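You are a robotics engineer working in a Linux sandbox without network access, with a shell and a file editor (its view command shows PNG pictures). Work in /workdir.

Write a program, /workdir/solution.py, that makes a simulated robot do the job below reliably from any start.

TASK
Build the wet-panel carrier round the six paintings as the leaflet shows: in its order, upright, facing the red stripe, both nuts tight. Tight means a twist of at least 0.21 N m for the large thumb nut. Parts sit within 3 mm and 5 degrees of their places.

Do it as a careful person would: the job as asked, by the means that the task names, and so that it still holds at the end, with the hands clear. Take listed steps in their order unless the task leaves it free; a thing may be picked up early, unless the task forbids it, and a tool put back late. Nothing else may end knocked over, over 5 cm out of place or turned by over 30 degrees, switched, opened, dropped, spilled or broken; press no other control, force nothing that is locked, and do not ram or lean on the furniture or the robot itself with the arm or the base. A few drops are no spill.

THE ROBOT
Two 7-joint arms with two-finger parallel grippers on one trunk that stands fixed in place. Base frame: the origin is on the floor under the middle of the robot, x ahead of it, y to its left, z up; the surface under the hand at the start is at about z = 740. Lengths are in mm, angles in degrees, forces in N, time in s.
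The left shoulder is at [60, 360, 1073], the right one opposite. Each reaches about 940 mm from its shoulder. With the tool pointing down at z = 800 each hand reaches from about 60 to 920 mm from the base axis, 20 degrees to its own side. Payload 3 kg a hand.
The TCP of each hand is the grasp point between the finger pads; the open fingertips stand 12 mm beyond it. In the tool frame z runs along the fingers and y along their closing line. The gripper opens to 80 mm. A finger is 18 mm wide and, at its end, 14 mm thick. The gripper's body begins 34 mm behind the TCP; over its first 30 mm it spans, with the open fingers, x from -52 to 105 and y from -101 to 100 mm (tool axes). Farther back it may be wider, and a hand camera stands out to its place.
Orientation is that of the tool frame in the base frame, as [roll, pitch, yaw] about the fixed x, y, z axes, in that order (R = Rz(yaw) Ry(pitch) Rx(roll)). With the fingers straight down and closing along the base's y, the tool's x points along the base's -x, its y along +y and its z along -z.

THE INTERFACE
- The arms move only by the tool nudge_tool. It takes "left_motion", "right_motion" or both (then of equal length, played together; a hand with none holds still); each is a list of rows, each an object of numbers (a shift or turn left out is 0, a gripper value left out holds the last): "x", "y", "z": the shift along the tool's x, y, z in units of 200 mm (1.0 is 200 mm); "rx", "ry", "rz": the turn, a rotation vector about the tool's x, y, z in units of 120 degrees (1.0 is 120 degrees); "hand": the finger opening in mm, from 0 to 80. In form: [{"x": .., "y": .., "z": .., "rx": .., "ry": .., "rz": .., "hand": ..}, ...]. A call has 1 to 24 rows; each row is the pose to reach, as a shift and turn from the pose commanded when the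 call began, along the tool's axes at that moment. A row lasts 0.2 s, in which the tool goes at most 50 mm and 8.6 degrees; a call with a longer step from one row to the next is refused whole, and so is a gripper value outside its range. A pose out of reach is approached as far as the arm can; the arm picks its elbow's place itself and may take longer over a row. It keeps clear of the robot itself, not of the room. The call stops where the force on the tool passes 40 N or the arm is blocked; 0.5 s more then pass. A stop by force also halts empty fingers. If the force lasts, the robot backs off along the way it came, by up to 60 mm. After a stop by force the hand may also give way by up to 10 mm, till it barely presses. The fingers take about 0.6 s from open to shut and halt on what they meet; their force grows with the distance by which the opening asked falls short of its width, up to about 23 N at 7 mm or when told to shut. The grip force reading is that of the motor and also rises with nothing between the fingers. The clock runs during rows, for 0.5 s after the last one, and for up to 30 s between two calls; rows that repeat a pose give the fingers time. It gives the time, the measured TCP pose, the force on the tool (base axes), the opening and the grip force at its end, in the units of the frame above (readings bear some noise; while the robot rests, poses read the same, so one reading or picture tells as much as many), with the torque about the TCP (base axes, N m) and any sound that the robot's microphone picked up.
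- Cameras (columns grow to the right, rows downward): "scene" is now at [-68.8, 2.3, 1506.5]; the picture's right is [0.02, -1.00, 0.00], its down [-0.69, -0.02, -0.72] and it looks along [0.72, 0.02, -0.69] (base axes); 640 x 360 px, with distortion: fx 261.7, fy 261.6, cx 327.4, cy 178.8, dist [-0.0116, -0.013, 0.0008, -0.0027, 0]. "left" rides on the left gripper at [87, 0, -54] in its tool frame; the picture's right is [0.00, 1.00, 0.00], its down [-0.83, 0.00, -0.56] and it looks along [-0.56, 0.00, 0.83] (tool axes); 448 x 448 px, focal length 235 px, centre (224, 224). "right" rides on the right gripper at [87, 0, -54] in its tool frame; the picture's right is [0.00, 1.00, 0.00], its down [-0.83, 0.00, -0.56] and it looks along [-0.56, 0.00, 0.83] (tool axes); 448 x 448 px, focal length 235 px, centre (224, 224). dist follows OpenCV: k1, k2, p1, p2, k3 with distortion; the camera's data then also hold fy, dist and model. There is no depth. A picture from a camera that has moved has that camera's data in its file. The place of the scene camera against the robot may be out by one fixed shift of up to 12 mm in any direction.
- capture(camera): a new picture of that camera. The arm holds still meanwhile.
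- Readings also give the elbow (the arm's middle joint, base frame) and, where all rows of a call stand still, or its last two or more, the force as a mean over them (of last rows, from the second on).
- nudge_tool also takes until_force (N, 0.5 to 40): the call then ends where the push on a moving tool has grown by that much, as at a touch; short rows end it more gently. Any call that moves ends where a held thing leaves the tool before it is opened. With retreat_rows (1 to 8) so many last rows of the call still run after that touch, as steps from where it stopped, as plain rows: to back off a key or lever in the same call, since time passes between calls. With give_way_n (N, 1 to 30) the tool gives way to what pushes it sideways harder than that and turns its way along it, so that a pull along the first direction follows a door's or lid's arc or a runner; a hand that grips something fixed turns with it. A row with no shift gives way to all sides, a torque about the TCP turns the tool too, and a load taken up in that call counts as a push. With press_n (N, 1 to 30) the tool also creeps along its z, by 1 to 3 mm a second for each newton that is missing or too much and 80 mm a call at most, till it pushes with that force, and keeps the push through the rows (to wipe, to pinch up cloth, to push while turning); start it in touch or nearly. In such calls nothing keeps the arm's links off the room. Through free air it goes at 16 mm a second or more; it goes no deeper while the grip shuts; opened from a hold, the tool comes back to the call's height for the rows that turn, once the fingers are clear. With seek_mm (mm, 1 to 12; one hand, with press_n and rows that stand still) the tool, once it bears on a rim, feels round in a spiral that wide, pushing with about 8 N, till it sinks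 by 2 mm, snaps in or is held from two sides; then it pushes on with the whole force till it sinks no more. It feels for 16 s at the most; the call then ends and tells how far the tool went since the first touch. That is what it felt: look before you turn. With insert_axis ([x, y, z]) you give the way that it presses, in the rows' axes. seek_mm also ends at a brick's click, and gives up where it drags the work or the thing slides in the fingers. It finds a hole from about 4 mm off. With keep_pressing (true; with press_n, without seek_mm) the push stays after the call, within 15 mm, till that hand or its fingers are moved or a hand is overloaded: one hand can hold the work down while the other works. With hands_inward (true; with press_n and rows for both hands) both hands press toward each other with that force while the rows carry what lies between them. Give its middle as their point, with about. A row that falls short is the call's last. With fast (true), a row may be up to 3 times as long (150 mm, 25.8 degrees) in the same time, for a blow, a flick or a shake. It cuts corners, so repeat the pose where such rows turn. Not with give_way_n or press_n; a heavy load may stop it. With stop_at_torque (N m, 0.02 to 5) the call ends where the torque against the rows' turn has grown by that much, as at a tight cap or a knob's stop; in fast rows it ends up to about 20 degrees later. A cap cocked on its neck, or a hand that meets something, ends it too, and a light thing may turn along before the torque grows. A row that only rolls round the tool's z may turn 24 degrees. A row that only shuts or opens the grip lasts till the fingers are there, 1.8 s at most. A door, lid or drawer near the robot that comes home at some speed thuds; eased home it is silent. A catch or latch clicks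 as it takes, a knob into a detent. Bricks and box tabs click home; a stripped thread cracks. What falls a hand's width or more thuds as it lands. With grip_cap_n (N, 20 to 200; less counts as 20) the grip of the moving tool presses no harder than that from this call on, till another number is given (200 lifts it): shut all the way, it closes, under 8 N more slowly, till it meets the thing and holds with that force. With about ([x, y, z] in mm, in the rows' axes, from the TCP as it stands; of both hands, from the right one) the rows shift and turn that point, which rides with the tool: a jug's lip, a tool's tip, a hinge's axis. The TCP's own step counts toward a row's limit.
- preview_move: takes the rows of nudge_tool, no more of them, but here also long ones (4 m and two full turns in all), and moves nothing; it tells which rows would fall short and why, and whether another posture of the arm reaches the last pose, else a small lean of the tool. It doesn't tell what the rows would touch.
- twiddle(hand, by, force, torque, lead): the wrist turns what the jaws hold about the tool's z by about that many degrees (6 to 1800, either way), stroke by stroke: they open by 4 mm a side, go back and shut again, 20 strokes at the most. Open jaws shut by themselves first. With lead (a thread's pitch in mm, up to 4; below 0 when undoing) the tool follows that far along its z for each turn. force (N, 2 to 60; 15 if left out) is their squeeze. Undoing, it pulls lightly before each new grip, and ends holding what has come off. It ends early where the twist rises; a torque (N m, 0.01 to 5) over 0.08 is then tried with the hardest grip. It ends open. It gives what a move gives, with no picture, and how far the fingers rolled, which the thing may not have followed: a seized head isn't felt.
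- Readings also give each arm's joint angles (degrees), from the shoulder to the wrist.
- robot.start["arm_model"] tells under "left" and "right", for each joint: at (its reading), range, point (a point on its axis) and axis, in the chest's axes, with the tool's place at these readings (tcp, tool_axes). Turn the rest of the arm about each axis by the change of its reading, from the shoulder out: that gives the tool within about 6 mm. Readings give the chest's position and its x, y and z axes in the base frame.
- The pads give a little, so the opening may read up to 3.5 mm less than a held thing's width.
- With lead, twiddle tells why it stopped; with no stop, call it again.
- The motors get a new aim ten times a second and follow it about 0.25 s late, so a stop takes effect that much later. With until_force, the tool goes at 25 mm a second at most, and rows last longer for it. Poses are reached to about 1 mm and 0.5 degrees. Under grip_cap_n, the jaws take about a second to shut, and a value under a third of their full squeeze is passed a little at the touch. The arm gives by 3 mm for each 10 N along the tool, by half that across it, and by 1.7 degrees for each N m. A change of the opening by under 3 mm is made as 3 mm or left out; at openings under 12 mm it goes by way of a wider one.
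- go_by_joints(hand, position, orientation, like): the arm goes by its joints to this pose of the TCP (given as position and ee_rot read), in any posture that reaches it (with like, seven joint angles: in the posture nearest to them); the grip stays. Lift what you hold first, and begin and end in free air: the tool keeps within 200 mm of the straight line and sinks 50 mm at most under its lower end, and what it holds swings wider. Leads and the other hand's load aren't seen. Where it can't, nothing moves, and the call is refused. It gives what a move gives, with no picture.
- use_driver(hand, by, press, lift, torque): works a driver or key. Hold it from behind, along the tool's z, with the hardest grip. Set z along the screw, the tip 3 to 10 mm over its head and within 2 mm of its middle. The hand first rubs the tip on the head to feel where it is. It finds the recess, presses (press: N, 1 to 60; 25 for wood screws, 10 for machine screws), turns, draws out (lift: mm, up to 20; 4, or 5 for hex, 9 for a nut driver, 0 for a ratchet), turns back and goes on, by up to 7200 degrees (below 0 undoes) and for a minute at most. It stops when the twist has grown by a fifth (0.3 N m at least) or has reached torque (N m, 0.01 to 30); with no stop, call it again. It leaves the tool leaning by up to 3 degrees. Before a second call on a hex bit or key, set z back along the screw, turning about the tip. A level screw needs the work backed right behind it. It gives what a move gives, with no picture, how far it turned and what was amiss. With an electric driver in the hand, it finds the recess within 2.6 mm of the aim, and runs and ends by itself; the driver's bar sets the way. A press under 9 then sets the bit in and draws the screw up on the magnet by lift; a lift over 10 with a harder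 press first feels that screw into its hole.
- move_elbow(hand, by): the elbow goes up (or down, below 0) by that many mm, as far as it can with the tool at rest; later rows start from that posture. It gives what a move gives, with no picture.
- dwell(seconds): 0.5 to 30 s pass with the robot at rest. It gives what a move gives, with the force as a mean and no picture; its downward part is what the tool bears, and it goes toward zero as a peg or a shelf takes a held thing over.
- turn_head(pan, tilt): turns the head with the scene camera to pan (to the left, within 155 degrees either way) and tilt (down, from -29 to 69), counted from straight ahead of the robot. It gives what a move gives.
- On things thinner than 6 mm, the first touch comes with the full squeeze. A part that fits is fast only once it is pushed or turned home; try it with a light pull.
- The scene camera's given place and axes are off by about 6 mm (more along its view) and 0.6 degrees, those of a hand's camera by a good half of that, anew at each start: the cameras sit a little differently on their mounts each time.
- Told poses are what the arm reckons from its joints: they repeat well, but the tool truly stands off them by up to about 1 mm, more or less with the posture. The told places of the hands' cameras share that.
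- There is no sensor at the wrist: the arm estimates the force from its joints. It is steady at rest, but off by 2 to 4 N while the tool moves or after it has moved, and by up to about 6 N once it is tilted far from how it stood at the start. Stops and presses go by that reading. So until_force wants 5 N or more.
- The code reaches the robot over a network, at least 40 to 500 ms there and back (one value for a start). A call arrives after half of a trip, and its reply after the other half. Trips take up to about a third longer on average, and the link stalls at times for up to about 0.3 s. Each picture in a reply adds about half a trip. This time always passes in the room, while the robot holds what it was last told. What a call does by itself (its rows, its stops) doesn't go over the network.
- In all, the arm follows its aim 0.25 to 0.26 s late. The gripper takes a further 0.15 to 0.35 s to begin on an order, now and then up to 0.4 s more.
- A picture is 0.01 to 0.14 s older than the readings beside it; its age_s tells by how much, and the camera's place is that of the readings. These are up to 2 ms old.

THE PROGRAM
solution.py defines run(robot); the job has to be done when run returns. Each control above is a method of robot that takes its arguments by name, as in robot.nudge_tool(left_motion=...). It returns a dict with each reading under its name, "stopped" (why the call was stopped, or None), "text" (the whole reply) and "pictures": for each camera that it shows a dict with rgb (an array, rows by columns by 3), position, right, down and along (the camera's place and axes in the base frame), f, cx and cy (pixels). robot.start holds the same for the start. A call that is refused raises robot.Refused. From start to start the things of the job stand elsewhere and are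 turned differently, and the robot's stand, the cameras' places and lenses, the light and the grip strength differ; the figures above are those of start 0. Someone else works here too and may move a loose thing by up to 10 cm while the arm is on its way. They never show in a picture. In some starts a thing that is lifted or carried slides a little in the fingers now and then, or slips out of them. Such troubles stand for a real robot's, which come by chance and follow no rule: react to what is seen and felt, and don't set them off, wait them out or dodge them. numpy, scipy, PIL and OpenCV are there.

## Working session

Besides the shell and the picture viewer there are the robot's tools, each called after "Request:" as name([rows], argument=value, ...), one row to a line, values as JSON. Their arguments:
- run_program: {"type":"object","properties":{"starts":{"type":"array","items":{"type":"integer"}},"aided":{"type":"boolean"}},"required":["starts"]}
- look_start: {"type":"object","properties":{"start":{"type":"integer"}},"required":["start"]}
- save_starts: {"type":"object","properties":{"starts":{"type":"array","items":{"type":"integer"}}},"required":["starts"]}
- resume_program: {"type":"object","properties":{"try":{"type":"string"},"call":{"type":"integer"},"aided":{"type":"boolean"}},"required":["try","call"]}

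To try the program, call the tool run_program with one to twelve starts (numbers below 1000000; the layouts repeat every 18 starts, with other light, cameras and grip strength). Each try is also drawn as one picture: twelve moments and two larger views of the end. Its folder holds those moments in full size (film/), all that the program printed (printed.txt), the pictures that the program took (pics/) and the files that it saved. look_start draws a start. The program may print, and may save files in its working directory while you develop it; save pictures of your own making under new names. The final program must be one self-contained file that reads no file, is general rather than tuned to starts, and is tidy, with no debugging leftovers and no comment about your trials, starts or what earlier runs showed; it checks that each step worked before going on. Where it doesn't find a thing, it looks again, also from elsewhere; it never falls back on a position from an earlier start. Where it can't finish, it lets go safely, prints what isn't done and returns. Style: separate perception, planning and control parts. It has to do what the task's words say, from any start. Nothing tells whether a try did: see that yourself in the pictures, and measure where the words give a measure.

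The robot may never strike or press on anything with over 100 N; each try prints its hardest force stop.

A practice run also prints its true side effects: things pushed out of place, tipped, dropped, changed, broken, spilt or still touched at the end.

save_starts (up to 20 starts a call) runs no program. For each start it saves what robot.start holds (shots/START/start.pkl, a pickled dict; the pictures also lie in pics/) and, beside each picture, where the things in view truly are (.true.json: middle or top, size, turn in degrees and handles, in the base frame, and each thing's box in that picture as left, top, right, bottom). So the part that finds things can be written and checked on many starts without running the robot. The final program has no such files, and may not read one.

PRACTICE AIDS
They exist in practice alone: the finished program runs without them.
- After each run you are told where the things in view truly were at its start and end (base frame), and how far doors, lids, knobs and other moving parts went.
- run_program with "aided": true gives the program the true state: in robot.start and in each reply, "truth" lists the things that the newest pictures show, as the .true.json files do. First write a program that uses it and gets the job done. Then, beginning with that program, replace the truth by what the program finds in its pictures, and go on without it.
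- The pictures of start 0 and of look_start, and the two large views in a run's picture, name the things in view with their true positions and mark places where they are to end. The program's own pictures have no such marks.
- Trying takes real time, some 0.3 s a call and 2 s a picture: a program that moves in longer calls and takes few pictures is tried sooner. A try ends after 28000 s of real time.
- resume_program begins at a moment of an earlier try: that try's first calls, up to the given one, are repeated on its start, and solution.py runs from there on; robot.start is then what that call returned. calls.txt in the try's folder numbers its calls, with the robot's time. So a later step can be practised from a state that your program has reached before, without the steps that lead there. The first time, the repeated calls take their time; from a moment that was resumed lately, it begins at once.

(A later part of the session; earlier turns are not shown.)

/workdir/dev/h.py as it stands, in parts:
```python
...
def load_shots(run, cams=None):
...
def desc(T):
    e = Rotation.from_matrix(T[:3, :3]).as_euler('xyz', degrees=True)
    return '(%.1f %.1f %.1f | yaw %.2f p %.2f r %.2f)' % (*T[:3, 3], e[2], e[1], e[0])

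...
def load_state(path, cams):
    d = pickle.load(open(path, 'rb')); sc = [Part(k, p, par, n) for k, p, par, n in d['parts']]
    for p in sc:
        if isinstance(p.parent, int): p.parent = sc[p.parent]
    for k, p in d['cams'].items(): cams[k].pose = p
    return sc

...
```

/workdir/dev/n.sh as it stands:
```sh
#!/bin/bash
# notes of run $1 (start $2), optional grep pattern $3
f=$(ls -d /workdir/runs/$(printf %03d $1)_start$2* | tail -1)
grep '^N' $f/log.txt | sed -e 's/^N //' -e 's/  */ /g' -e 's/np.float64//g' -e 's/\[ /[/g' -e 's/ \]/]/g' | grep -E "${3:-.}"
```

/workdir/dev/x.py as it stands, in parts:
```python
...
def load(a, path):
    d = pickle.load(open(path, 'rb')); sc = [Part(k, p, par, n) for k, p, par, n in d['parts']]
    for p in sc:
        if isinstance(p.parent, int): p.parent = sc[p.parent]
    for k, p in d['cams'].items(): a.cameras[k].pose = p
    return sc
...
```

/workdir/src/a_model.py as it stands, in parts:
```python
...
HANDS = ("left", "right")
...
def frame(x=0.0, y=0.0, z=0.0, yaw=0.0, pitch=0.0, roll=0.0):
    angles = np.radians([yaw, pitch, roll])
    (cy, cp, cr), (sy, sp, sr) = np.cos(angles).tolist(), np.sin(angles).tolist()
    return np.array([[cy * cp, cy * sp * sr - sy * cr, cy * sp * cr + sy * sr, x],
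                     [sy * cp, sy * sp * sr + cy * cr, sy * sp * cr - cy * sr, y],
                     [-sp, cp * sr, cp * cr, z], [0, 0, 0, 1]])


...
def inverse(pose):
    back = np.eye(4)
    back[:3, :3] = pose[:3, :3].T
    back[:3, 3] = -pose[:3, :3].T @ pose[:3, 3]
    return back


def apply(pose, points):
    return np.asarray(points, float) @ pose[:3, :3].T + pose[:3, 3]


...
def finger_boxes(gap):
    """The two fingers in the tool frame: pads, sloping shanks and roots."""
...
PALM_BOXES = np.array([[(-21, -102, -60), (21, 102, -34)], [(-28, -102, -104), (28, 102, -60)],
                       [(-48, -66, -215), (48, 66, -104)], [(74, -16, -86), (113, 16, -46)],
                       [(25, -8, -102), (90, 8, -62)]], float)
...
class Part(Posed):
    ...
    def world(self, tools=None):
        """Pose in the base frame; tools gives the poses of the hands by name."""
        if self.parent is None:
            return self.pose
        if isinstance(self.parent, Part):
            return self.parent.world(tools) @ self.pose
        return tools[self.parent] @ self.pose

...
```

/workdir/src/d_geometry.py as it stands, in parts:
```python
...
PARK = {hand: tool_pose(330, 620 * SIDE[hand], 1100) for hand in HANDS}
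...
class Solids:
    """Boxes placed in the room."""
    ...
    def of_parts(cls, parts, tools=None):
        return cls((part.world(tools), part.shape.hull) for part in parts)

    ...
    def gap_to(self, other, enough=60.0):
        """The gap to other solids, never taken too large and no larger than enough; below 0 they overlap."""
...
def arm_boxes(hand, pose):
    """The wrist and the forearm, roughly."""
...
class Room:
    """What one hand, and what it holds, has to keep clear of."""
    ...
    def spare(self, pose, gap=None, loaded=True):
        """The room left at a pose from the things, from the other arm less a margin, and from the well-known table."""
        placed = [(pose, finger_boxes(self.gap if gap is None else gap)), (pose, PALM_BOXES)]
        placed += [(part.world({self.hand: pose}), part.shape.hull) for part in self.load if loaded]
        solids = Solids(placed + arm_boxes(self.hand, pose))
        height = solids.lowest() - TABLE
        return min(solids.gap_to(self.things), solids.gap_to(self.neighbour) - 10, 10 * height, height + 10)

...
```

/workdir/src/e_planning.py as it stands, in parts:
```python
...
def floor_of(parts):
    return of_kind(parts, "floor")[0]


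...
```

Request:
run_program(starts=[126,127,128,129,130,131,132,133,134,135,136,137], aided=true)

```text
start 126: the program ran to its end; ended at 258 s after 154 calls; force stops 0; side effects: none; picture: runs/053_start126/film.png
truly, at the start (base frame, mm): carrier floor middle [806.0, 86.0, 816.0], turned 127.0 degrees; grooved end wall middle [729.0, 466.0, 805.0], turned -104.0 degrees; plywood guard middle [673.0, 336.0, 763.0], turned -91.0 degrees; grooved end wall middle [711.0, -326.0, 805.0], turned 100.0 degrees; plywood guard middle [729.0, -160.0, 763.0], turned -104.0 degrees; landscape painting middle [826.0, -184.0, 795.0], turned -104.0 degrees; landscape painting middle [713.0, 335.0, 795.0], turned -91.0 degrees; landscape painting middle [884.0, -199.0, 795.0], turned -104.0 degrees; landscape painting middle [833.0, 334.0, 795.0], turned -91.0 degrees; landscape painting middle [767.0, -170.0, 795.0], turned -104.0 degrees; landscape painting middle [773.0, 335.0, 795.0], turned -91.0 degrees; clamping bar middle [611.0, 39.0, 746.0], turned 90.0 degrees; carrying handle middle [596.0, 371.0, 767.0], turned 81.0 degrees; large thumb nut middle [584.0, -196.0, 747.0], turned 55.0 degrees; large thumb nut middle [599.0, -294.0, 747.0], turned -66.0 degrees; slotted drying block middle [806.0, -179.0, 750.0], turned -104.0 degrees
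truly, at the end (base frame, mm): carrier floor middle [806.0, 86.0, 816.0], turned 127.0 degrees; grooved end wall middle [729.0, 466.0, 805.0], turned -104.0 degrees; plywood guard middle [673.0, 336.0, 763.0], turned -91.0 degrees; grooved end wall middle [722.0, -389.0, 757.0], turned -80.0 degrees; plywood guard middle [729.0, -160.0, 763.0], turned -104.0 degrees; landscape painting middle [826.0, -184.0, 795.0], turned -104.0 degrees; landscape painting middle [713.0, 335.0, 795.0], turned -91.0 degrees; landscape painting middle [884.0, -199.0, 795.0], turned -104.0 degrees; landscape painting middle [833.0, 334.0, 795.0], turned -91.0 degrees; landscape painting middle [767.0, -170.0, 795.0], turned -104.0 degrees; landscape painting middle [773.0, 335.0, 795.0], turned -91.0 degrees; clamping bar middle [611.0, 39.0, 746.0], turned 90.0 degrees; carrying handle middle [591.0, 372.0, 767.0], turned 81.0 degrees; large thumb nut middle [584.0, -196.0, 747.0], turned 55.0 degrees; large thumb nut middle [601.0, -295.0, 747.0], turned -79.0 degrees; mortised block middle [711.0, -325.0, 748.0], turned -80.0 degrees

start 127: the program ran to its end; ended at 302 s after 189 calls; force stops 0; side effects: none; picture: runs/053_start127/film.png
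truly, at the start (base frame, mm): carrier floor middle [658.0, 95.0, 816.0], turned 97.0 degrees; grooved end wall middle [660.0, 536.0, 805.0], turned -95.0 degrees; plywood guard middle [646.0, 385.0, 763.0], turned -85.0 degrees; grooved end wall middle [753.0, -344.0, 805.0], turned 73.0 degrees; plywood guard middle [559.0, -164.0, 763.0], turned -98.0 degrees; landscape painting middle [658.0, -178.0, 795.0], turned -98.0 degrees; landscape painting middle [686.0, 389.0, 795.0], turned -85.0 degrees; landscape painting middle [717.0, -185.0, 795.0], turned -98.0 degrees; landscape painting middle [805.0, 399.0, 795.0], turned -85.0 degrees; landscape painting middle [598.0, -170.0, 795.0], turned -98.0 degrees; landscape painting middle [745.0, 394.0, 795.0], turned -85.0 degrees; clamping bar middle [481.0, 116.0, 746.0], turned 78.0 degrees; carrying handle middle [501.0, 411.0, 767.0], turned -71.0 degrees; large thumb nut middle [830.0, 113.0, 747.0], turned -69.0 degrees; large thumb nut middle [820.0, -162.0, 747.0], turned 163.0 degrees; slotted drying block middle [638.0, -175.0, 750.0], turned -98.0 degrees
truly, at the end (base frame, mm): carrier floor middle [658.0, 95.0, 816.0], turned 97.0 degrees; grooved end wall middle [660.0, 536.0, 805.0], turned -95.0 degrees; plywood guard middle [646.0, 385.0, 763.0], turned -85.0 degrees; grooved end wall middle [766.0, -303.0, 766.0], turned 84.0 degrees; plywood guard middle [563.0, -165.0, 778.0], turned -97.0 degrees; landscape painting middle [658.0, -177.0, 795.0], turned -97.0 degrees; landscape painting middle [679.0, 388.0, 810.0], turned -85.0 degrees; landscape painting middle [720.0, -162.0, 795.0], turned -97.0 degrees; landscape painting middle [805.0, 399.0, 795.0], turned -85.0 degrees;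 landscape painting middle [598.0, -169.0, 795.0], turned -97.0 degrees; landscape painting middle [745.0, 394.0, 795.0], turned -85.0 degrees; clamping bar middle [481.0, 116.0, 746.0], turned 78.0 degrees; carrying handle middle [505.0, 412.0, 767.0], turned -70.0 degrees; large thumb nut middle [831.0, 119.0, 747.0], turned -69.0 degrees; large thumb nut middle [820.0, -162.0, 747.0], turned 163.0 degrees; slotted drying block middle [638.0, -174.0, 750.0], turned -97.0 degrees

start 128: the program ran to its end; ended at 291 s after 185 calls; force stops 0; side effects: none; picture: runs/053_start128/film.png
truly, at the start (base frame, mm): carrier floor middle [723.0, 98.0, 816.0], turned -75.0 degrees; grooved end wall middle [749.0, 513.0, 805.0], turned -84.0 degrees; plywood guard middle [646.0, 388.0, 763.0], turned -96.0 degrees; grooved end wall middle [795.0, -314.0, 805.0], turned 79.0 degrees; plywood guard middle [651.0, -197.0, 763.0], turned -64.0 degrees; landscape painting middle [741.0, -153.0, 795.0], turned -64.0 degrees; landscape painting middle [686.0, 384.0, 795.0], turned -96.0 degrees; landscape painting middle [795.0, -127.0, 795.0], turned -64.0 degrees; landscape painting middle [805.0, 371.0, 795.0], turned -96.0 degrees; landscape painting middle [687.0, -179.0, 795.0], turned -64.0 degrees; landscape painting middle [745.0, 377.0, 795.0], turned -96.0 degrees; clamping bar middle [561.0, 181.0, 746.0], turned -96.0 degrees; carrying handle middle [536.0, 543.0, 767.0], turned 96.0 degrees; large thumb nut middle [514.0, 10.0, 747.0], turned 165.0 degrees; large thumb nut middle [647.0, -348.0, 747.0], turned 27.0 degrees; slotted drying block middle [723.0, -162.0, 750.0], turned -64.0 degrees
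truly, at the end (base frame, mm): carrier floor middle [723.0, 98.0, 816.0], turned -75.0 degrees; grooved end wall middle [749.0, 513.0, 805.0], turned -84.0 degrees; plywood guard middle [646.0, 388.0, 763.0], turned -96.0 degrees; grooved end wall middle [794.0, -308.0, 814.0], turned 79.0 degrees; plywood guard middle [657.0, -198.0, 778.0], turned -64.0 degrees; landscape painting middle [741.0, -153.0, 795.0], turned -64.0 degrees; landscape painting middle [683.0, 384.0, 795.0], turned -96.0 degrees; landscape painting middle [795.0, -127.0, 795.0], turned -64.0 degrees; landscape painting middle [805.0, 371.0, 795.0], turned -96.0 degrees; landscape painting middle [687.0, -180.0, 795.0], turned -64.0 degrees; landscape painting middle [715.0, 380.0, 797.0], turned -96.0 degrees; clamping bar middle [561.0, 181.0, 746.0], turned -96.0 degrees; carrying handle middle [540.0, 543.0, 767.0], turned 96.0 degrees; large thumb nut middle [514.0, 10.0, 747.0], turned 165.0 degrees; large thumb nut middle [647.0, -353.0, 747.0], turned 28.0 degrees; slotted drying block middle [723.0, -162.0, 750.0], turned -64.0 degrees

start 129: the program ran to its end; ended at 264 s after 174 calls; force stops 0; side effects: none; picture: runs/053_start129/film.png
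truly, at the start (base frame, mm): carrier floor middle [631.0, 11.0, 816.0], turned 9.0 degrees; grooved end wall middle [589.0, 406.0, 805.0], turned -77.0 degrees; plywood guard middle [553.0, 224.0, 763.0], turned -81.0 degrees; grooved end wall middle [513.0, -439.0, 805.0], turned 66.0 degrees; plywood guard middle [567.0, -238.0, 763.0], turned -81.0 degrees; landscape painting middle [666.0, -222.0, 795.0], turned -81.0 degrees; landscape painting middle [593.0, 230.0, 795.0], turned -81.0 degrees; landscape painting middle [725.0, -213.0, 795.0], turned -81.0 degrees; landscape painting middle [712.0, 248.0, 795.0], turned -81.0 degrees; landscape painting middle [607.0, -232.0, 795.0], turned -81.0 degrees; landscape painting middle [652.0, 239.0, 795.0], turned -81.0 degrees; clamping bar middle [433.0, -4.0, 746.0], turned -92.0 degrees; carrying handle middle [471.0, 300.0, 767.0], turned 88.0 degrees; large thumb nut middle [508.0, -143.0, 747.0], turned 0.0 degrees; large thumb nut middle [629.0, -510.0, 747.0], turned 38.0 degrees; slotted drying block middle [646.0, -225.0, 750.0], turned -81.0 degrees
truly, at the end (base frame, mm): carrier floor middle [631.0, 11.0, 816.0], turned 9.0 degrees; grooved end wall middle [574.0, 469.0, 757.0], turned 103.0 degrees; plywood guard middle [553.0, 224.0, 763.0], turned -81.0 degrees; grooved end wall middle [513.0, -439.0, 805.0], turned 66.0 degrees; plywood guard middle [567.0, -238.0, 763.0], turned -81.0 degrees; landscape painting middle [674.0, -220.0, 762.0], turned -81.0 degrees; landscape painting middle [593.0, 230.0, 795.0], turned -81.0 degrees; landscape painting middle [727.0, -213.0, 795.0], turned -81.0 degrees; landscape painting middle [712.0, 248.0, 795.0], turned -81.0 degrees; landscape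 painting middle [606.0, -232.0, 795.0], turned -81.0 degrees; landscape painting middle [652.0, 239.0, 795.0], turned -81.0 degrees; clamping bar middle [428.0, -4.0, 746.0], turned -91.0 degrees; carrying handle middle [466.0, 300.0, 767.0], turned 88.0 degrees; large thumb nut middle [508.0, -143.0, 747.0], turned 0.0 degrees; large thumb nut middle [629.0, -510.0, 747.0], turned 38.0 degrees; slotted drying block middle [646.0, -225.0, 750.0], turned -81.0 degrees

start 130: the program ran to its end; ended at 268 s after 187 calls; force stops 0; side effects: none; picture: runs/053_start130/film.png
truly, at the start (base frame, mm): carrier floor middle [781.0, 146.0, 816.0], turned -102.0 degrees; grooved end wall middle [711.0, 580.0, 805.0], turned -113.0 degrees; plywood guard middle [682.0, 405.0, 763.0], turned -74.0 degrees; grooved end wall middle [777.0, -272.0, 805.0], turned 87.0 degrees; plywood guard middle [606.0, -149.0, 763.0], turned -70.0 degrees; landscape painting middle [700.0, -114.0, 795.0], turned -70.0 degrees; landscape painting middle [720.0, 416.0, 795.0], turned -74.0 degrees; landscape painting middle [756.0, -94.0, 795.0], turned -70.0 degrees; landscape painting middle [835.0, 449.0, 795.0], turned -74.0 degrees; landscape painting middle [643.0, -135.0, 795.0], turned -70.0 degrees; landscape painting middle [778.0, 433.0, 795.0], turned -74.0 degrees; clamping bar middle [549.0, 131.0, 746.0], turned 90.0 degrees; carrying handle middle [485.0, 363.0, 767.0], turned -88.0 degrees; large thumb nut middle [638.0, 179.0, 747.0], turned -124.0 degrees; large thumb nut middle [883.0, -158.0, 747.0], turned 98.0 degrees; slotted drying block middle [681.0, -121.0, 750.0], turned -70.0 degrees
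truly, at the end (base frame, mm): carrier floor middle [781.0, 146.0, 816.0], turned -102.0 degrees; grooved end wall middle [710.0, 583.0, 805.0], turned -113.0 degrees; plywood guard middle [682.0, 404.0, 763.0], turned -74.0 degrees; grooved end wall middle [777.0, -272.0, 805.0], turned 87.0 degrees; plywood guard middle [611.0, -147.0, 778.0], turned -70.0 degrees; landscape painting middle [699.0, -115.0, 795.0], turned -70.0 degrees; landscape painting middle [720.0, 416.0, 795.0], turned -74.0 degrees; landscape painting middle [755.0, -94.0, 795.0], turned -70.0 degrees; landscape painting middle [885.0, 464.0, 753.0], turned -74.0 degrees; landscape painting middle [643.0, -135.0, 795.0], turned -70.0 degrees; landscape painting middle [778.0, 433.0, 795.0], turned -74.0 degrees; clamping bar middle [546.0, 131.0, 746.0], turned 89.0 degrees; carrying handle middle [489.0, 364.0, 767.0], turned -88.0 degrees; large thumb nut middle [638.0, 179.0, 747.0], turned -124.0 degrees; large thumb nut middle [883.0, -158.0, 747.0], turned 98.0 degrees; slotted drying block middle [680.0, -121.0, 750.0], turned -70.0 degrees

start 131: the program ran to its end; ended at 258 s after 168 calls; force stops 0; side effects: none; picture: runs/053_start131/film.png
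truly, at the start (base frame, mm): carrier floor middle [729.0, 33.0, 816.0], turned -177.0 degrees; grooved end wall middle [694.0, 482.0, 805.0], turned -97.0 degrees; plywood guard middle [674.0, 332.0, 763.0], turned -93.0 degrees; grooved end wall middle [806.0, -361.0, 805.0], turned 92.0 degrees; plywood guard middle [748.0, -196.0, 763.0], turned -86.0 degrees; landscape painting middle [847.0, -189.0, 795.0], turned -86.0 degrees; landscape painting middle [714.0, 330.0, 795.0], turned -93.0 degrees; landscape painting middle [907.0, -184.0, 795.0], turned -86.0 degrees; landscape painting middle [834.0, 323.0, 795.0], turned -93.0 degrees; landscape painting middle [788.0, -193.0, 795.0], turned -86.0 degrees; landscape painting middle [774.0, 326.0, 795.0], turned -93.0 degrees; clamping bar middle [520.0, -121.0, 746.0], turned -77.0 degrees; carrying handle middle [615.0, 281.0, 767.0], turned -93.0 degrees; large thumb nut middle [549.0, 183.0, 747.0], turned -10.0 degrees; large thumb nut middle [542.0, 76.0, 747.0], turned -165.0 degrees; slotted drying block middle [754.0, 328.0, 750.0], turned -93.0 degrees
truly, at the end (base frame, mm): carrier floor middle [729.0, 33.0, 816.0], turned -177.0 degrees; grooved end wall middle [693.0, 481.0, 805.0], turned -97.0 degrees; plywood guard middle [674.0, 332.0, 763.0], turned -93.0 degrees; grooved end wall middle [806.0, -361.0, 805.0], turned 92.0 degrees; plywood guard middle [753.0, -195.0, 778.0], turned -86.0 degrees; landscape painting middle [847.0, -189.0, 795.0], turned -86.0 degrees; landscape painting middle [708.0, 331.0, 810.0], turned -93.0 degrees; landscape painting middle [907.0, -184.0, 795.0], turned -86.0 degrees; landscape painting middle [834.0, 323.0, 795.0], turned -93.0 degrees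; landscape painting middle [788.0, -193.0, 795.0], turned -86.0 degrees; landscape painting middle [774.0, 326.0, 795.0], turned -93.0 degrees; clamping bar middle [520.0, -121.0, 746.0], turned -77.0 degrees; carrying handle middle [615.0, 281.0, 767.0], turned -93.0 degrees; large thumb nut middle [549.0, 183.0, 747.0], turned -10.0 degrees; large thumb nut middle [541.0, 69.0, 747.0], turned -165.0 degrees; slotted drying block middle [827.0, -190.0, 750.0], turned -86.0 degrees

start 132: the program ran to its end; ended at 267 s after 179 calls; force stops 1, the hardest at 40 N; side effects: pc nut0 was dropped, not set down; pc end0 was dropped, not set down; pc handle was dropped, not set down; picture: runs/053_start132/film.png
truly, at the start (base frame, mm): carrier floor middle [642.0, 29.0, 816.0], turned 4.0 degrees; grooved end wall middle [632.0, 439.0, 805.0], turned -54.0 degrees; plywood guard middle [687.0, 234.0, 763.0], turned -100.0 degrees; grooved end wall middle [702.0, -440.0, 805.0], turned 100.0 degrees; plywood guard middle [472.0, -198.0, 763.0], turned -97.0 degrees; landscape painting middle [571.0, -209.0, 795.0], turned -97.0 degrees; landscape painting middle [727.0, 228.0, 795.0], turned -100.0 degrees; landscape painting middle [631.0, -216.0, 795.0], turned -97.0 degrees; landscape painting middle [845.0, 208.0, 795.0], turned -100.0 degrees; landscape painting middle [512.0, -202.0, 795.0], turned -97.0 degrees; landscape painting middle [786.0, 218.0, 795.0], turned -100.0 degrees; clamping bar middle [450.0, 63.0, 746.0], turned -91.0 degrees; carrying handle middle [511.0, 276.0, 767.0], turned 93.0 degrees; large thumb nut middle [583.0, -368.0, 747.0], turned 123.0 degrees; large thumb nut middle [814.0, -307.0, 747.0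], turned -82.0 degrees; slotted drying block middle [552.0, -207.0, 750.0], turned -97.0 degrees
truly, at the end (base frame, mm): carrier floor middle [642.0, 29.0, 816.0], turned 4.0 degrees; grooved end wall middle [560.0, 488.0, 748.0], turned -62.0 degrees; plywood guard middle [687.0, 234.0, 763.0], turned -100.0 degrees; grooved end wall middle [702.0, -440.0, 805.0], turned 100.0 degrees; plywood guard middle [473.0, -197.0, 763.0], turned -97.0 degrees; landscape painting middle [572.0, -209.0, 795.0], turned -97.0 degrees; landscape painting middle [727.0, 228.0, 795.0], turned -100.0 degrees; landscape painting middle [638.0, -217.0, 810.0], turned -97.0 degrees; landscape painting middle [845.0, 208.0, 795.0], turned -100.0 degrees; landscape painting middle [512.0, -202.0, 795.0], turned -97.0 degrees; landscape painting middle [786.0, 218.0, 795.0], turned -100.0 degrees; clamping bar middle [450.0, 63.0, 746.0], turned -91.0 degrees; carrying handle middle [505.0, 276.0, 767.0], turned 93.0 degrees; large thumb nut middle [582.0, -362.0, 747.0], turned 123.0 degrees; large thumb nut middle [814.0, -307.0, 747.0], turned -82.0 degrees; slotted drying block middle [552.0, -207.0, 750.0], turned -97.0 degrees

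start 133: the program ran to its end; ended at 270 s after 152 calls; force stops 0; side effects: none; picture: runs/053_start133/film.png
truly, at the start (base frame, mm): carrier floor middle [737.0, 54.0, 816.0], turned -173.0 degrees; grooved end wall middle [713.0, 529.0, 805.0], turned -89.0 degrees; plywood guard middle [730.0, 319.0, 763.0], turned -59.0 degrees; grooved end wall middle [661.0, -354.0, 805.0], turned 111.0 degrees; plywood guard middle [681.0, -184.0, 763.0], turned -90.0 degrees; landscape painting middle [781.0, -184.0, 795.0], turned -90.0 degrees; landscape painting middle [764.0, 339.0, 795.0], turned -59.0 degrees; landscape painting middle [841.0, -184.0, 795.0], turned -90.0 degrees; landscape painting middle [867.0, 401.0, 795.0], turned -59.0 degrees; landscape painting middle [721.0, -184.0, 795.0], turned -90.0 degrees; landscape painting middle [815.0, 370.0, 795.0], turned -59.0 degrees; clamping bar middle [560.0, 100.0, 746.0], turned -90.0 degrees; carrying handle middle [497.0, 198.0, 767.0], turned 95.0 degrees; large thumb nut middle [577.0, -145.0, 747.0], turned 17.0 degrees; large thumb nut middle [492.0, -283.0, 747.0], turned -7.0 degrees; mortised block middle [661.0, -354.0, 748.0], turned -69.0 degrees
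truly, at the end (base frame, mm): carrier floor middle [737.0, 54.0, 816.0], turned -173.0 degrees; grooved end wall middle [709.0, 530.0, 805.0], turned -89.0 degrees; plywood guard middle [730.0, 319.0, 763.0], turned -59.0 degrees; grooved end wall middle [661.0, -354.0, 805.0], turned 111.0 degrees; plywood guard middle [681.0, -184.0, 763.0], turned -90.0 degrees; landscape painting middle [781.0, -184.0, 795.0], turned -90.0 degrees; landscape painting middle [764.0, 339.0, 795.0], turned -59.0 degrees; landscape painting middle [835.0, -184.0, 810.0], turned -90.0 degrees; landscape painting middle [867.0, 401.0, 795.0], turned -59.0 degrees; landscape painting middle [721.0, -184.0, 795.0], turned -90.0 degrees; landscape painting middle [815.0, 370.0, 795.0], turned -59.0 degrees; clamping bar middle [560.0, 100.0, 746.0], turned -90.0 degrees; carrying handle middle [498.0, 198.0, 767.0], turned 96.0 degrees; large thumb nut middle [577.0, -145.0, 747.0], turned 17.0 degrees; large thumb nut middle [492.0, -283.0, 747.0], turned -7.0 degrees; mortised block middle [661.0, -354.0, 748.0], turned -69.0 degrees

start 134: the program ran to its end; ended at 250 s after 167 calls; force stops 0; side effects: none; picture: runs/053_start134/film.png
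truly, at the start (base frame, mm): carrier floor middle [798.0, 53.0, 816.0], turned -175.0 degrees; grooved end wall middle [734.0, 507.0, 805.0], turned -107.0 degrees; plywood guard middle [684.0, 339.0, 763.0], turned -94.0 degrees; grooved end wall middle [706.0, -345.0, 805.0], turned 65.0 degrees; plywood guard middle [729.0, -156.0, 763.0], turned -88.0 degrees; landscape painting middle [829.0, -152.0, 795.0], turned -88.0 degrees; landscape painting middle [724.0, 336.0, 795.0], turned -94.0 degrees; landscape painting middle [889.0, -150.0, 795.0], turned -88.0 degrees; landscape painting middle [843.0, 327.0, 795.0], turned -94.0 degrees; landscape painting middle [769.0, -154.0, 795.0], turned -88.0 degrees; landscape painting middle [784.0, 332.0, 795.0], turned -94.0 degrees; clamping bar middle [563.0, 143.0, 746.0], turned -106.0 degrees; carrying handle middle [583.0, 482.0, 767.0], turned 88.0 degrees; large thumb nut middle [469.0, 74.0, 747.0], turned -99.0 degrees; large thumb nut middle [511.0, -41.0, 747.0], turned -62.0 degrees; slotted drying block middle [809.0, -153.0, 750.0], turned -88.0 degrees
truly, at the end (base frame, mm): carrier floor middle [798.0, 53.0, 816.0], turned -175.0 degrees; grooved end wall middle [733.0, 508.0, 805.0], turned -107.0 degrees; plywood guard middle [684.0, 339.0, 763.0], turned -94.0 degrees; grooved end wall middle [706.0, -345.0, 805.0], turned 65.0 degrees; plywood guard middle [729.0, -156.0, 763.0], turned -88.0 degrees; landscape painting middle [829.0, -152.0, 795.0], turned -88.0 degrees; landscape painting middle [724.0, 336.0, 795.0], turned -94.0 degrees; landscape painting middle [889.0, -150.0, 795.0], turned -88.0 degrees; landscape painting middle [813.0, 329.0, 797.0], turned -94.0 degrees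; landscape painting middle [769.0, -154.0, 795.0], turned -88.0 degrees; landscape painting middle [781.0, 332.0, 795.0], turned -94.0 degrees; clamping bar middle [563.0, 143.0, 746.0], turned -106.0 degrees; carrying handle middle [577.0, 481.0, 767.0], turned 88.0 degrees; large thumb nut middle [469.0, 79.0, 747.0], turned -99.0 degrees; large thumb nut middle [511.0, -41.0, 747.0], turned -62.0 degrees; mortised block middle [706.0, -345.0, 748.0], turned -115.0 degrees

start 135: the program ran to its end; ended at 248 s after 166 calls; force stops 0; side effects: none; picture: runs/053_start135/film.png
truly, at the start (base frame, mm): carrier floor middle [662.0, 31.0, 816.0], turned -91.0 degrees; grooved end wall middle [565.0, 448.0, 805.0], turned -97.0 degrees; plywood guard middle [529.0, 310.0, 763.0], turned -102.0 degrees; grooved end wall middle [575.0, -429.0, 805.0], turned 72.0 degrees; plywood guard middle [564.0, -289.0, 763.0], turned -77.0 degrees; landscape painting middle [661.0, -267.0, 795.0], turned -77.0 degrees; landscape painting middle [568.0, 301.0, 795.0], turned -102.0 degrees; landscape painting middle [720.0, -253.0, 795.0], turned -77.0 degrees; landscape painting middle [685.0, 276.0, 795.0], turned -102.0 degrees; landscape painting middle [603.0, -280.0, 795.0], turned -77.0 degrees; landscape painting middle [627.0, 289.0, 795.0], turned -102.0 degrees; clamping bar middle [491.0, -45.0, 746.0], turned 111.0 degrees; carrying handle middle [453.0, 239.0, 767.0], turned -88.0 degrees; large thumb nut middle [478.0, -205.0, 747.0], turned 178.0 degrees; large thumb nut middle [776.0, -386.0, 747.0], turned -111.0 degrees; slotted drying block middle [642.0, -271.0, 750.0], turned -77.0 degrees
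truly, at the end (base frame, mm): carrier floor middle [662.0, 31.0, 816.0], turned -91.0 degrees; grooved end wall middle [565.0, 448.0, 805.0], turned -97.0 degrees; plywood guard middle [530.0, 310.0, 763.0], turned -102.0 degrees; grooved end wall middle [574.0, -430.0, 805.0], turned 73.0 degrees; plywood guard middle [580.0, -286.0, 762.0], turned -77.0 degrees; landscape painting middle [661.0, -267.0, 795.0], turned -77.0 degrees; landscape painting middle [506.0, 317.0, 771.0], turned -97.0 degrees; landscape painting middle [720.0, -253.0, 795.0], turned -77.0 degrees; landscape painting middle [685.0, 276.0, 795.0], turned -102.0 degrees; landscape painting middle [603.0, -280.0, 795.0], turned -77.0 degrees; landscape painting middle [627.0, 289.0, 795.0], turned -102.0 degrees; clamping bar middle [491.0, -45.0, 746.0], turned 111.0 degrees; carrying handle middle [453.0, 239.0, 767.0], turned -87.0 degrees; large thumb nut middle [478.0, -205.0, 747.0], turned 178.0 degrees; large thumb nut middle [776.0, -390.0, 747.0], turned -111.0 degrees; slotted drying block middle [642.0, -271.0, 750.0], turned -77.0 degrees

start 136: the program ran to its end; ended at 298 s after 185 calls; force stops 0; side effects: none; picture: runs/053_start136/film.png
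truly, at the start (base frame, mm): carrier floor middle [782.0, 219.0, 816.0], turned -83.0 degrees; grooved end wall middle [719.0, 607.0, 805.0], turned -92.0 degrees; plywood guard middle [647.0, 478.0, 763.0], turned -88.0 degrees; grooved end wall middle [882.0, -231.0, 805.0], turned 78.0 degrees; plywood guard middle [627.0, -95.0, 763.0], turned -79.0 degrees; landscape painting middle [725.0, -75.0, 795.0], turned -79.0 degrees; landscape painting middle [687.0, 480.0, 795.0], turned -88.0 degrees; landscape painting middle [784.0, -63.0, 795.0], turned -79.0 degrees; landscape painting middle [807.0, 484.0, 795.0], turned -88.0 degrees; landscape painting middle [666.0, -87.0, 795.0], turned -79.0 degrees; landscape painting middle [747.0, 482.0, 795.0], turned -88.0 degrees; clamping bar middle [609.0, 197.0, 746.0], turned -92.0 degrees; carrying handle middle [572.0, 450.0, 767.0], turned -103.0 degrees; large thumb nut middle [535.0, 273.0, 747.0], turned 49.0 degrees; large thumb nut middle [538.0, 207.0, 747.0], turned -26.0 degrees; slotted drying block middle [705.0, -79.0, 750.0], turned -79.0 degrees
truly, at the end (base frame, mm): carrier floor middle [782.0, 219.0, 816.0], turned -83.0 degrees; grooved end wall middle [720.0, 558.0, 777.0], turned -145.0 degrees; plywood guard middle [646.0, 482.0, 768.0], turned -88.0 degrees; grooved end wall middle [882.0, -231.0, 805.0], turned 78.0 degrees; plywood guard middle [644.0, -92.0, 762.0], turned -79.0 degrees; landscape painting middle [725.0, -75.0, 795.0], turned -79.0 degrees; landscape painting middle [723.0, 417.0, 805.0], turned -101.0 degrees; landscape painting middle [784.0, -63.0, 795.0], turned -79.0 degrees; landscape painting middle [807.0, 484.0, 795.0], turned -88.0 degrees; landscape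 painting middle [666.0, -87.0, 795.0], turned -79.0 degrees; landscape painting middle [752.0, 415.0, 795.0], turned -88.0 degrees; clamping bar middle [609.0, 197.0, 746.0], turned -92.0 degrees; carrying handle middle [576.0, 449.0, 767.0], turned -103.0 degrees; large thumb nut middle [535.0, 279.0, 747.0], turned 49.0 degrees; large thumb nut middle [538.0, 207.0, 747.0], turned -26.0 degrees; slotted drying block middle [705.0, -79.0, 750.0], turned -79.0 degrees

start 137: the program ran to its end; ended at 268 s after 170 calls; force stops 0; side effects: none; picture: runs/053_start137/film.png
truly, at the start (base frame, mm): carrier floor middle [709.0, 200.0, 816.0], turned -117.0 degrees; grooved end wall middle [747.0, 634.0, 805.0], turned -86.0 degrees; plywood guard middle [552.0, 476.0, 763.0], turned -86.0 degrees; grooved end wall middle [672.0, -232.0, 805.0], turned 78.0 degrees; plywood guard middle [665.0, -66.0, 763.0], turned -105.0 degrees; landscape painting middle [761.0, -92.0, 795.0], turned -105.0 degrees; landscape painting middle [592.0, 479.0, 795.0], turned -86.0 degrees; landscape painting middle [819.0, -108.0, 795.0], turned -105.0 degrees; landscape painting middle [712.0, 488.0, 795.0], turned -86.0 degrees; landscape painting middle [703.0, -76.0, 795.0], turned -105.0 degrees; landscape painting middle [652.0, 483.0, 795.0], turned -86.0 degrees; clamping bar middle [527.0, 148.0, 746.0], turned -97.0 degrees; carrying handle middle [435.0, 486.0, 767.0], turned -99.0 degrees; large thumb nut middle [451.0, -9.0, 747.0], turned -138.0 degrees; large thumb nut middle [454.0, 165.0, 747.0], turned -14.0 degrees; slotted drying block middle [632.0, 482.0, 750.0], turned -86.0 degrees
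truly, at the end (base frame, mm): carrier floor middle [709.0, 200.0, 816.0], turned -117.0 degrees; grooved end wall middle [746.0, 633.0, 805.0], turned -86.0 degrees; plywood guard middle [551.0, 476.0, 763.0], turned -86.0 degrees; grooved end wall middle [672.0, -232.0, 805.0], turned 78.0 degrees; plywood guard middle [665.0, -66.0, 763.0], turned -105.0 degrees; landscape painting middle [761.0, -92.0, 795.0], turned -105.0 degrees; landscape painting middle [591.0, 479.0, 795.0], turned -86.0 degrees; landscape painting middle [819.0, -108.0, 795.0], turned -105.0 degrees; landscape painting middle [681.0, 486.0, 797.0], turned -86.0 degrees; landscape painting middle [703.0, -76.0, 795.0], turned -105.0 degrees; landscape painting middle [648.0, 483.0, 795.0], turned -86.0 degrees; clamping bar middle [527.0, 148.0, 746.0], turned -97.0 degrees; carrying handle middle [430.0, 487.0, 767.0], turned -99.0 degrees; large thumb nut middle [451.0, -15.0, 747.0], turned -138.0 degrees; large thumb nut middle [454.0, 165.0, 747.0], turned -14.0 degrees; mortised block middle [672.0, -232.0, 748.0], turned -102.0 degrees
```

```bash
cd /workdir; dev/n.sh 53 132 "dropped|trouble|skip"; grep -n "thud\|stopped\|force on" runs/053_start132/log.txt | cut -c1-260 | head -20; echo; for s in 126 127 128; do grep -c thud runs/053_start$s/log.txt; done; cd dev; cat > t64.py <<'E'
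from h import *
import re
for run in sorted(glob.glob('/workdir/runs/053_*')):
    V,cams=load_shots(run); sc=load_state(run+'/end.pkl',cams); D=pickle.load(open(run+'/dend.pkl','rb'))
    T={(t['name'],tuple(t['centre'])):t for v in V[-12:] for t in v.truth}.values()
    T0=[t for v in V[:12] for t in v.truth]; out=[]
    for i in D:
        p=sc[i]; lo,hi=p.shape.bounds; c=apply(p.world(),(lo+hi)/2)
        others=[apply(q.world(),np.mean(q.shape.bounds,0)) for q in sc if q.kind==p.kind and q is not p]
        C=[t for t in T if p.kind in t['name']]
        for o in others: C.remove(min(C,key=lambda t:np.linalg.norm(o-t['centre']))) if len(C)>1 else 0
        t=C[0]; out.append('%s d%s z%d t%d'%(p.kind,np.round(apply(inverse(p.world()),t['centre'])-(lo+hi)/2).astype(int)[:2],t['centre'][2],t['tilt']))
    print(os.path.basename(run)[-3:],' | '.join(out))
E
python t64.py | sed 's/  */ /g'
```

```text
dropped wall call 68 [631.62 439.53 756.]
dropped green painting call 85 [631.25 -216.37 745.]
dropped nut call 100 [582.01 -366.77 740.]
trouble the left hand was stopped on its way
dropped handle call 128 [511.19 276.67 740.]
58:      heard: thud
77:      heard: thud
94:      heard: thud
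104:  #108 nudge l 2  [671.9, 141.3, 824.2] [179.9, -37.9, 80.3] F [0.3, -0.1, -0.3] M [-0.07, -0.29, 0.14] gap 16.0 q [ 28  44   0  92 -40  64 -47] t 178.1 stopped in row 2 (left hand): the force on the tool passed its limit at 40 N (the readings are from aft
105:      stopped in row 2 (left hand): the force on the tool passed its limit at 40 N (the readings are from after the stop); the commanded pose is now the measured one
106:N trouble the left hand was stopped on its way
126:      heard: thud

2
5
5
126 handle d[1 5] z767 t0 | wall d[-64 0] z757 t99
127 painting d[ 0 -7] z810 t0 | guard d[-1 4] z778 t0 | nut d[0 6] z747 t0 | handle d[ 0 -4] z767 t0 | wall d[44 -1] z766 t88
128 wall d[6 1] z814 t0 | painting d[ 0 -30] z797 t39 | handle d[-1 -4] z767 t0 | guard d[5 6] z778 t0 | nut d[ 0 -6] z747 t0
129 bar d[-1 4] z746 t0 | handle d[0 5] z767 t0 | wall d[-65 0] z757 t99 | painting d[-1 9] z762 t90
130 wall d[-1 -1] z805 t0 | guard d[1 6] z778 t0 | bar d[0 4] z746 t0 | painting d[ 1 52] z753 t103 | handle d[ 0 -5] z767 t0
131 nut d[ 0 -6] z747 t0 | guard d[-1 6] z778 t0 | painting d[-2 -5] z810 t0 | wall d[ 0 -1] z805 t0
132 wall d[-82 -29] z748 t90 | painting d[0 7] z810 t0 | nut d[0 5] z747 t0 | handle d[0 6] z767 t0
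133 painting d[ 1 -6] z810 t0 | wall d[-2 -4] z805 t0 | handle d[ 0 -1] z767 t0
134 painting d[ 0 -30] z797 t39 | handle d[-1 6] z767 t0 | wall d[-1 -1] z805 t0 | nut d[0 5] z747 t0
135 nut d[-1 -3] z747 t0 | guard d[ 0 16] z762 t90 | wall d[0 1] z805 t0 | painting d[ -1 -64] z771 t118
136 wall d[48 3] z777 t84 | guard d[ 0 17] z762 t90 | painting d[57 34] z805 t42 | handle d[ 0 -4] z767 t0 | nut d[-1 6] z747 t0
137 painting d[ 1 -30] z797 t39 | handle d[0 5] z767 t0 | nut d[ 0 -6] z747 t0 | wall d[3 0] z805 t0
```

```bash
cd /workdir; sed -n 96,112p runs/053_start132/log.txt | cut -c1-250; cd dev; python - <<'E'
from h import *
S=pickle.load(open('/workdir/shots/3/start.pkl','rb'))
for h in HANDS:
    m=S['arm_model'][h]; print(h,m['range']); 
print(np.array(m['point']),np.array(m['axis']),m['at'])
print([np.round(pickle.load(open(f'../tmp/area{i}.pkl','rb'))[0][0]) for i in range(18)])
E
```

```text
=== dump c100 at call 100
  #101 nudge r 1  [581.9, -361.4, 932.8] [179.9, 0.1, -90.0] F [0.2, -0.9, -1.3] M [0.05, 0.1, 0.02] gap 35.0 q [ -3   7   3 132   0  41 -90] t 167.2 
  #102 go_by r 0 {'like': array([-44., -32.,   0., 146.,  -0.,  66., -44.])} [330.0, -620.4, 1100.4] [-179.8, 0.0, 180.0] F [1.4, 0.6, -0.3] M [-0.05, 0.29, 0.04] gap 35.0 q [-42 -32  -2 146  -1  66 -43] t 169.4 
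  #103 nudge r 1  [330.0, -620.3, 1099.7] [-179.8, 0.1, 179.9] F [1.6, 0.3, 0.2] M [0.01, 0.3, 0.0] gap 35.0 q [-42 -32  -2 146  -1  66 -43] t 170.2 
  #104 go_by l 0 {'like': array([ 29.,  35.,   0.,  93., -38.,  71., -52.])} [671.8, 142.7, 917.4] [-179.8, -38.1, 80.2] F [-1.3, 0.6, -0.1] M [-0.18, -0.13, 0.05] gap 24.0 q [ 28  35   0  93 -38  71 -52] t 173.9 
  #105 nudge l 2  [671.6, 142.2, 837.8] [-179.8, -38.1, 80.2] F [-0.3, 0.8, -0.1] M [-0.12, -0.09, 0.13] gap 16.0 q [ 28  43   0  92 -40  66 -48] t 175.7 
  #107 capture left shot 18
N sight guard base [ 0.4 -0.  -0. ] own [0.1 0.  0.  0.2 0.  0. ] [ 0.94 31.51] T d[-0.6 -0.3  0. ] yaw -0.3 tilt 0
  #108 nudge l 2  [671.9, 141.3, 824.2] [179.9, -37.9, 80.3] F [0.3, -0.1, -0.3] M [-0.07, -0.29, 0.14] gap 16.0 q [ 28  44   0  92 -40  64 -47] t 178.1 stopped in row 2 (left hand): the force on the tool passed its limit at 40 N (the readings are fr
      stopped in row 2 (left hand): the force on the tool passed its limit at 40 N (the readings are from after the stop); the commanded pose is now the measured one
N trouble the left hand was stopped on its way
  #109 nudge l 1  [671.7, 141.6, 823.4] [-179.8, -38.0, 80.2] F [0.4, 0.0, -0.7] M [-0.08, -0.21, 0.13] gap 26.0 q [ 28  44   0  91 -40  65 -47] t 179.4 
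  #110 nudge l 5 {'until_force': 20.0} [671.8, 141.8, 863.8] [-179.8, -38.0, 80.2] F [-0.5, 0.0, -1.8] M [-0.06, -0.25, 0.05] gap 26.0 q [ 28  40   0  92 -39  67 -49] t 181.6 
  #111 nudge r 1  [330.4, -620.0, 1100.0] [-179.8, 0.1, 179.9] F [0.3, -0.2, 1.4] M [0.06, 0.01, 0.04] gap 45.0 q [-42 -32  -2 146  -1  66 -43] t 182.7 
  #112 nudge l 2  [671.8, 141.4, 925.9] [-179.8, -37.9, 80.1] F [-0.2, 0.3, -0.1] M [-0.29, 0.06, 0.23] gap 26.0 q [ 28  34   1  92 -38  72 -53] t 183.8 
  #113 go_by l 0 {'like': array([ 12.,  -1.,   0., 144.,  -0.,  37., 105.])} [512.9, 262.2, 926.6] [-179.9, -0.2, -87.3] F [0.8, -0.2, 0.9] M [0.05, 0.14, -0.05] gap 26.0 q [ 15  -1  -3 144   0  37 105] t 188.3 
  #114 nudge l 2  [512.3, 262.1, 846.1] [-179.9, -0.1, -87.3] F [1.2, 0.7, -0.4] M [-0.09, -0.03, -0.19] gap 34.0 q [ 15  11  -3 145   2  24 104] t 189.8 
left [[-164.0, 164.0], [-99.0, 99.0], [-164.0, 164.0], [6.0, 174.0], [-164.0, 164.0], [-33.0, 179.0], [-209.0, 119.0]]
right [[-164.0, 164.0], [-99.0, 99.0], [-164.0, 164.0], [6.0, 174.0], [-164.0, 164.0], [-33.0, 179.0], [-209.0, 119.0]]
[[  60.  -360.     0. ]
 [  60.  -360.     0. ]
 [  32.  -364.8  314.7]
 [ 111.4 -343.5  322.1]
 [ 453.6 -253.2  151.8]
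 [ 453.6 -253.2  151.8]
 [ 538.7 -231.    44.8]] [[ 0.    0.    1.  ]
 [-0.17  0.99  0.  ]
 [-0.09 -0.02  1.  ]
 [-0.26  0.97 -0.01]
 [ 0.76  0.2  -0.61]
 [-0.25  0.97  0.  ]
 [-0.   -0.   -1.  ]] [9.76, -5.15, 5.26, 132.95, 0.6, 52.21, 14.64]
[np.float64(517.0), np.float64(419.0), np.float64(466.0), np.float64(367.0), np.float64(467.0), np.float64(465.0), np.float64(418.0), np.float64(464.0), np.float64(454.0), np.float64(419.0), np.float64(517.0), np.float64(405.0), np.float64(466.0), np.float64(363.0), np.float64(357.0), np.float64(366.0), np.float64(314.0), np.float64(405.0)]
```

View /workdir/runs/053_start132/film.png

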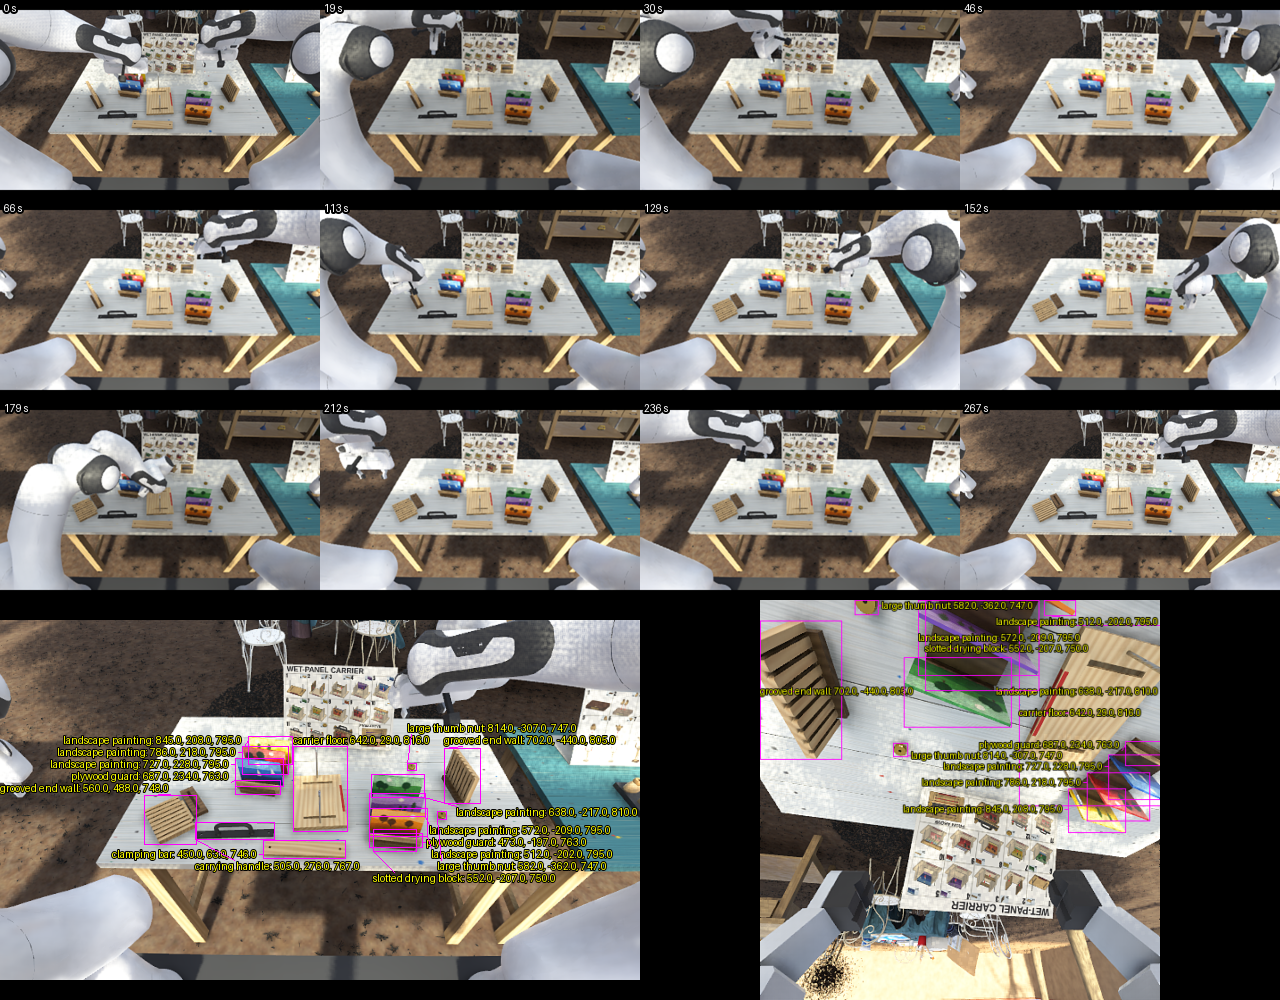

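```bash
cd /workdir/dev; python - <<'E'
from h import *
run='/workdir/runs/053_start132'; V,cams=load_shots(run); sc=load_state(run+'/c100.pkl',cams)
fl=floor_of(sc)
for z in (837.8,830,824.2,818):
    T=frame(671.9,141.3,z,80.3,-37.9,179.9)
    r=Room('left',sc,{'left':T,'right':PARK['right']},{'left':16,'right':35})
    print(z,apply(inverse(T),apply(fl.pose,[(101,0,153),(-101,0,153)])).round(1).tolist(),r.spare(T),[(p.name,round(Solids([(T,PALM_BOXES),(T,finger_boxes(16))]+arm_boxes('left',T)).gap_to(Solids.of_parts([p])),1)) for p in sc if Solids([(T,PALM_BOXES),(T,finger_boxes(16))]+arm_boxes('left',T)).gap_to(Solids.of_parts([p]))<40])
print([ (t['name'],t['centre'],t['yaw']) for t in V[18].truth if 'floor' in t['name']], desc(fl.pose))
E
ls /workdir/runs/053_start132/film | head -20; grep -c . /workdir/runs/053_start132/calls.txt; grep -n "108" /workdir/runs/053_start132/calls.txt | cut -c1-400 | head -3
```

```text
837.8 [[-38.3, 87.1, -99.6], [-76.5, -108.9, -129.7]] 7.3863020965498976 [('floor', np.float64(7.4)), ('blue painting', np.float64(15.4))]
830 [[-33.5, 87.1, -105.7], [-71.7, -108.9, -135.8]] 2.594877535778167 [('floor', np.float64(2.6)), ('guard', np.float64(38.8)), ('blue painting', np.float64(15.4)), ('red painting', np.float64(34.5))]
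824.2 [[-29.9, 87.2, -110.3], [-68.1, -108.9, -140.4]] 1.7411064832775587 [('floor', np.float64(1.7)), ('guard', np.float64(34.2)), ('blue painting', np.float64(15.4)), ('red painting', np.float64(29.9))]
818 [[-26.1, 87.2, -115.2], [-64.3, -108.9, -145.3]] 1.7411064832775587 [('floor', np.float64(1.7)), ('guard', np.float64(29.4)), ('blue painting', np.float64(15.4)), ('red painting', np.float64(25.0))]
[('carrier floor', [642.0, 29.0, 816.0], 4.0)] (641.5 29.2 740.0 | yaw 4.17 p 0.00 r 0.00)
00_0s.png
01_19s.png
02_30s.png
03_46s.png
04_66s.png
05_113s.png
06_129s.png
07_152s.png
08_179s.png
09_212s.png
10_236s.png
11_267s.png
179
108:108 178.1 s nudge_tool
```

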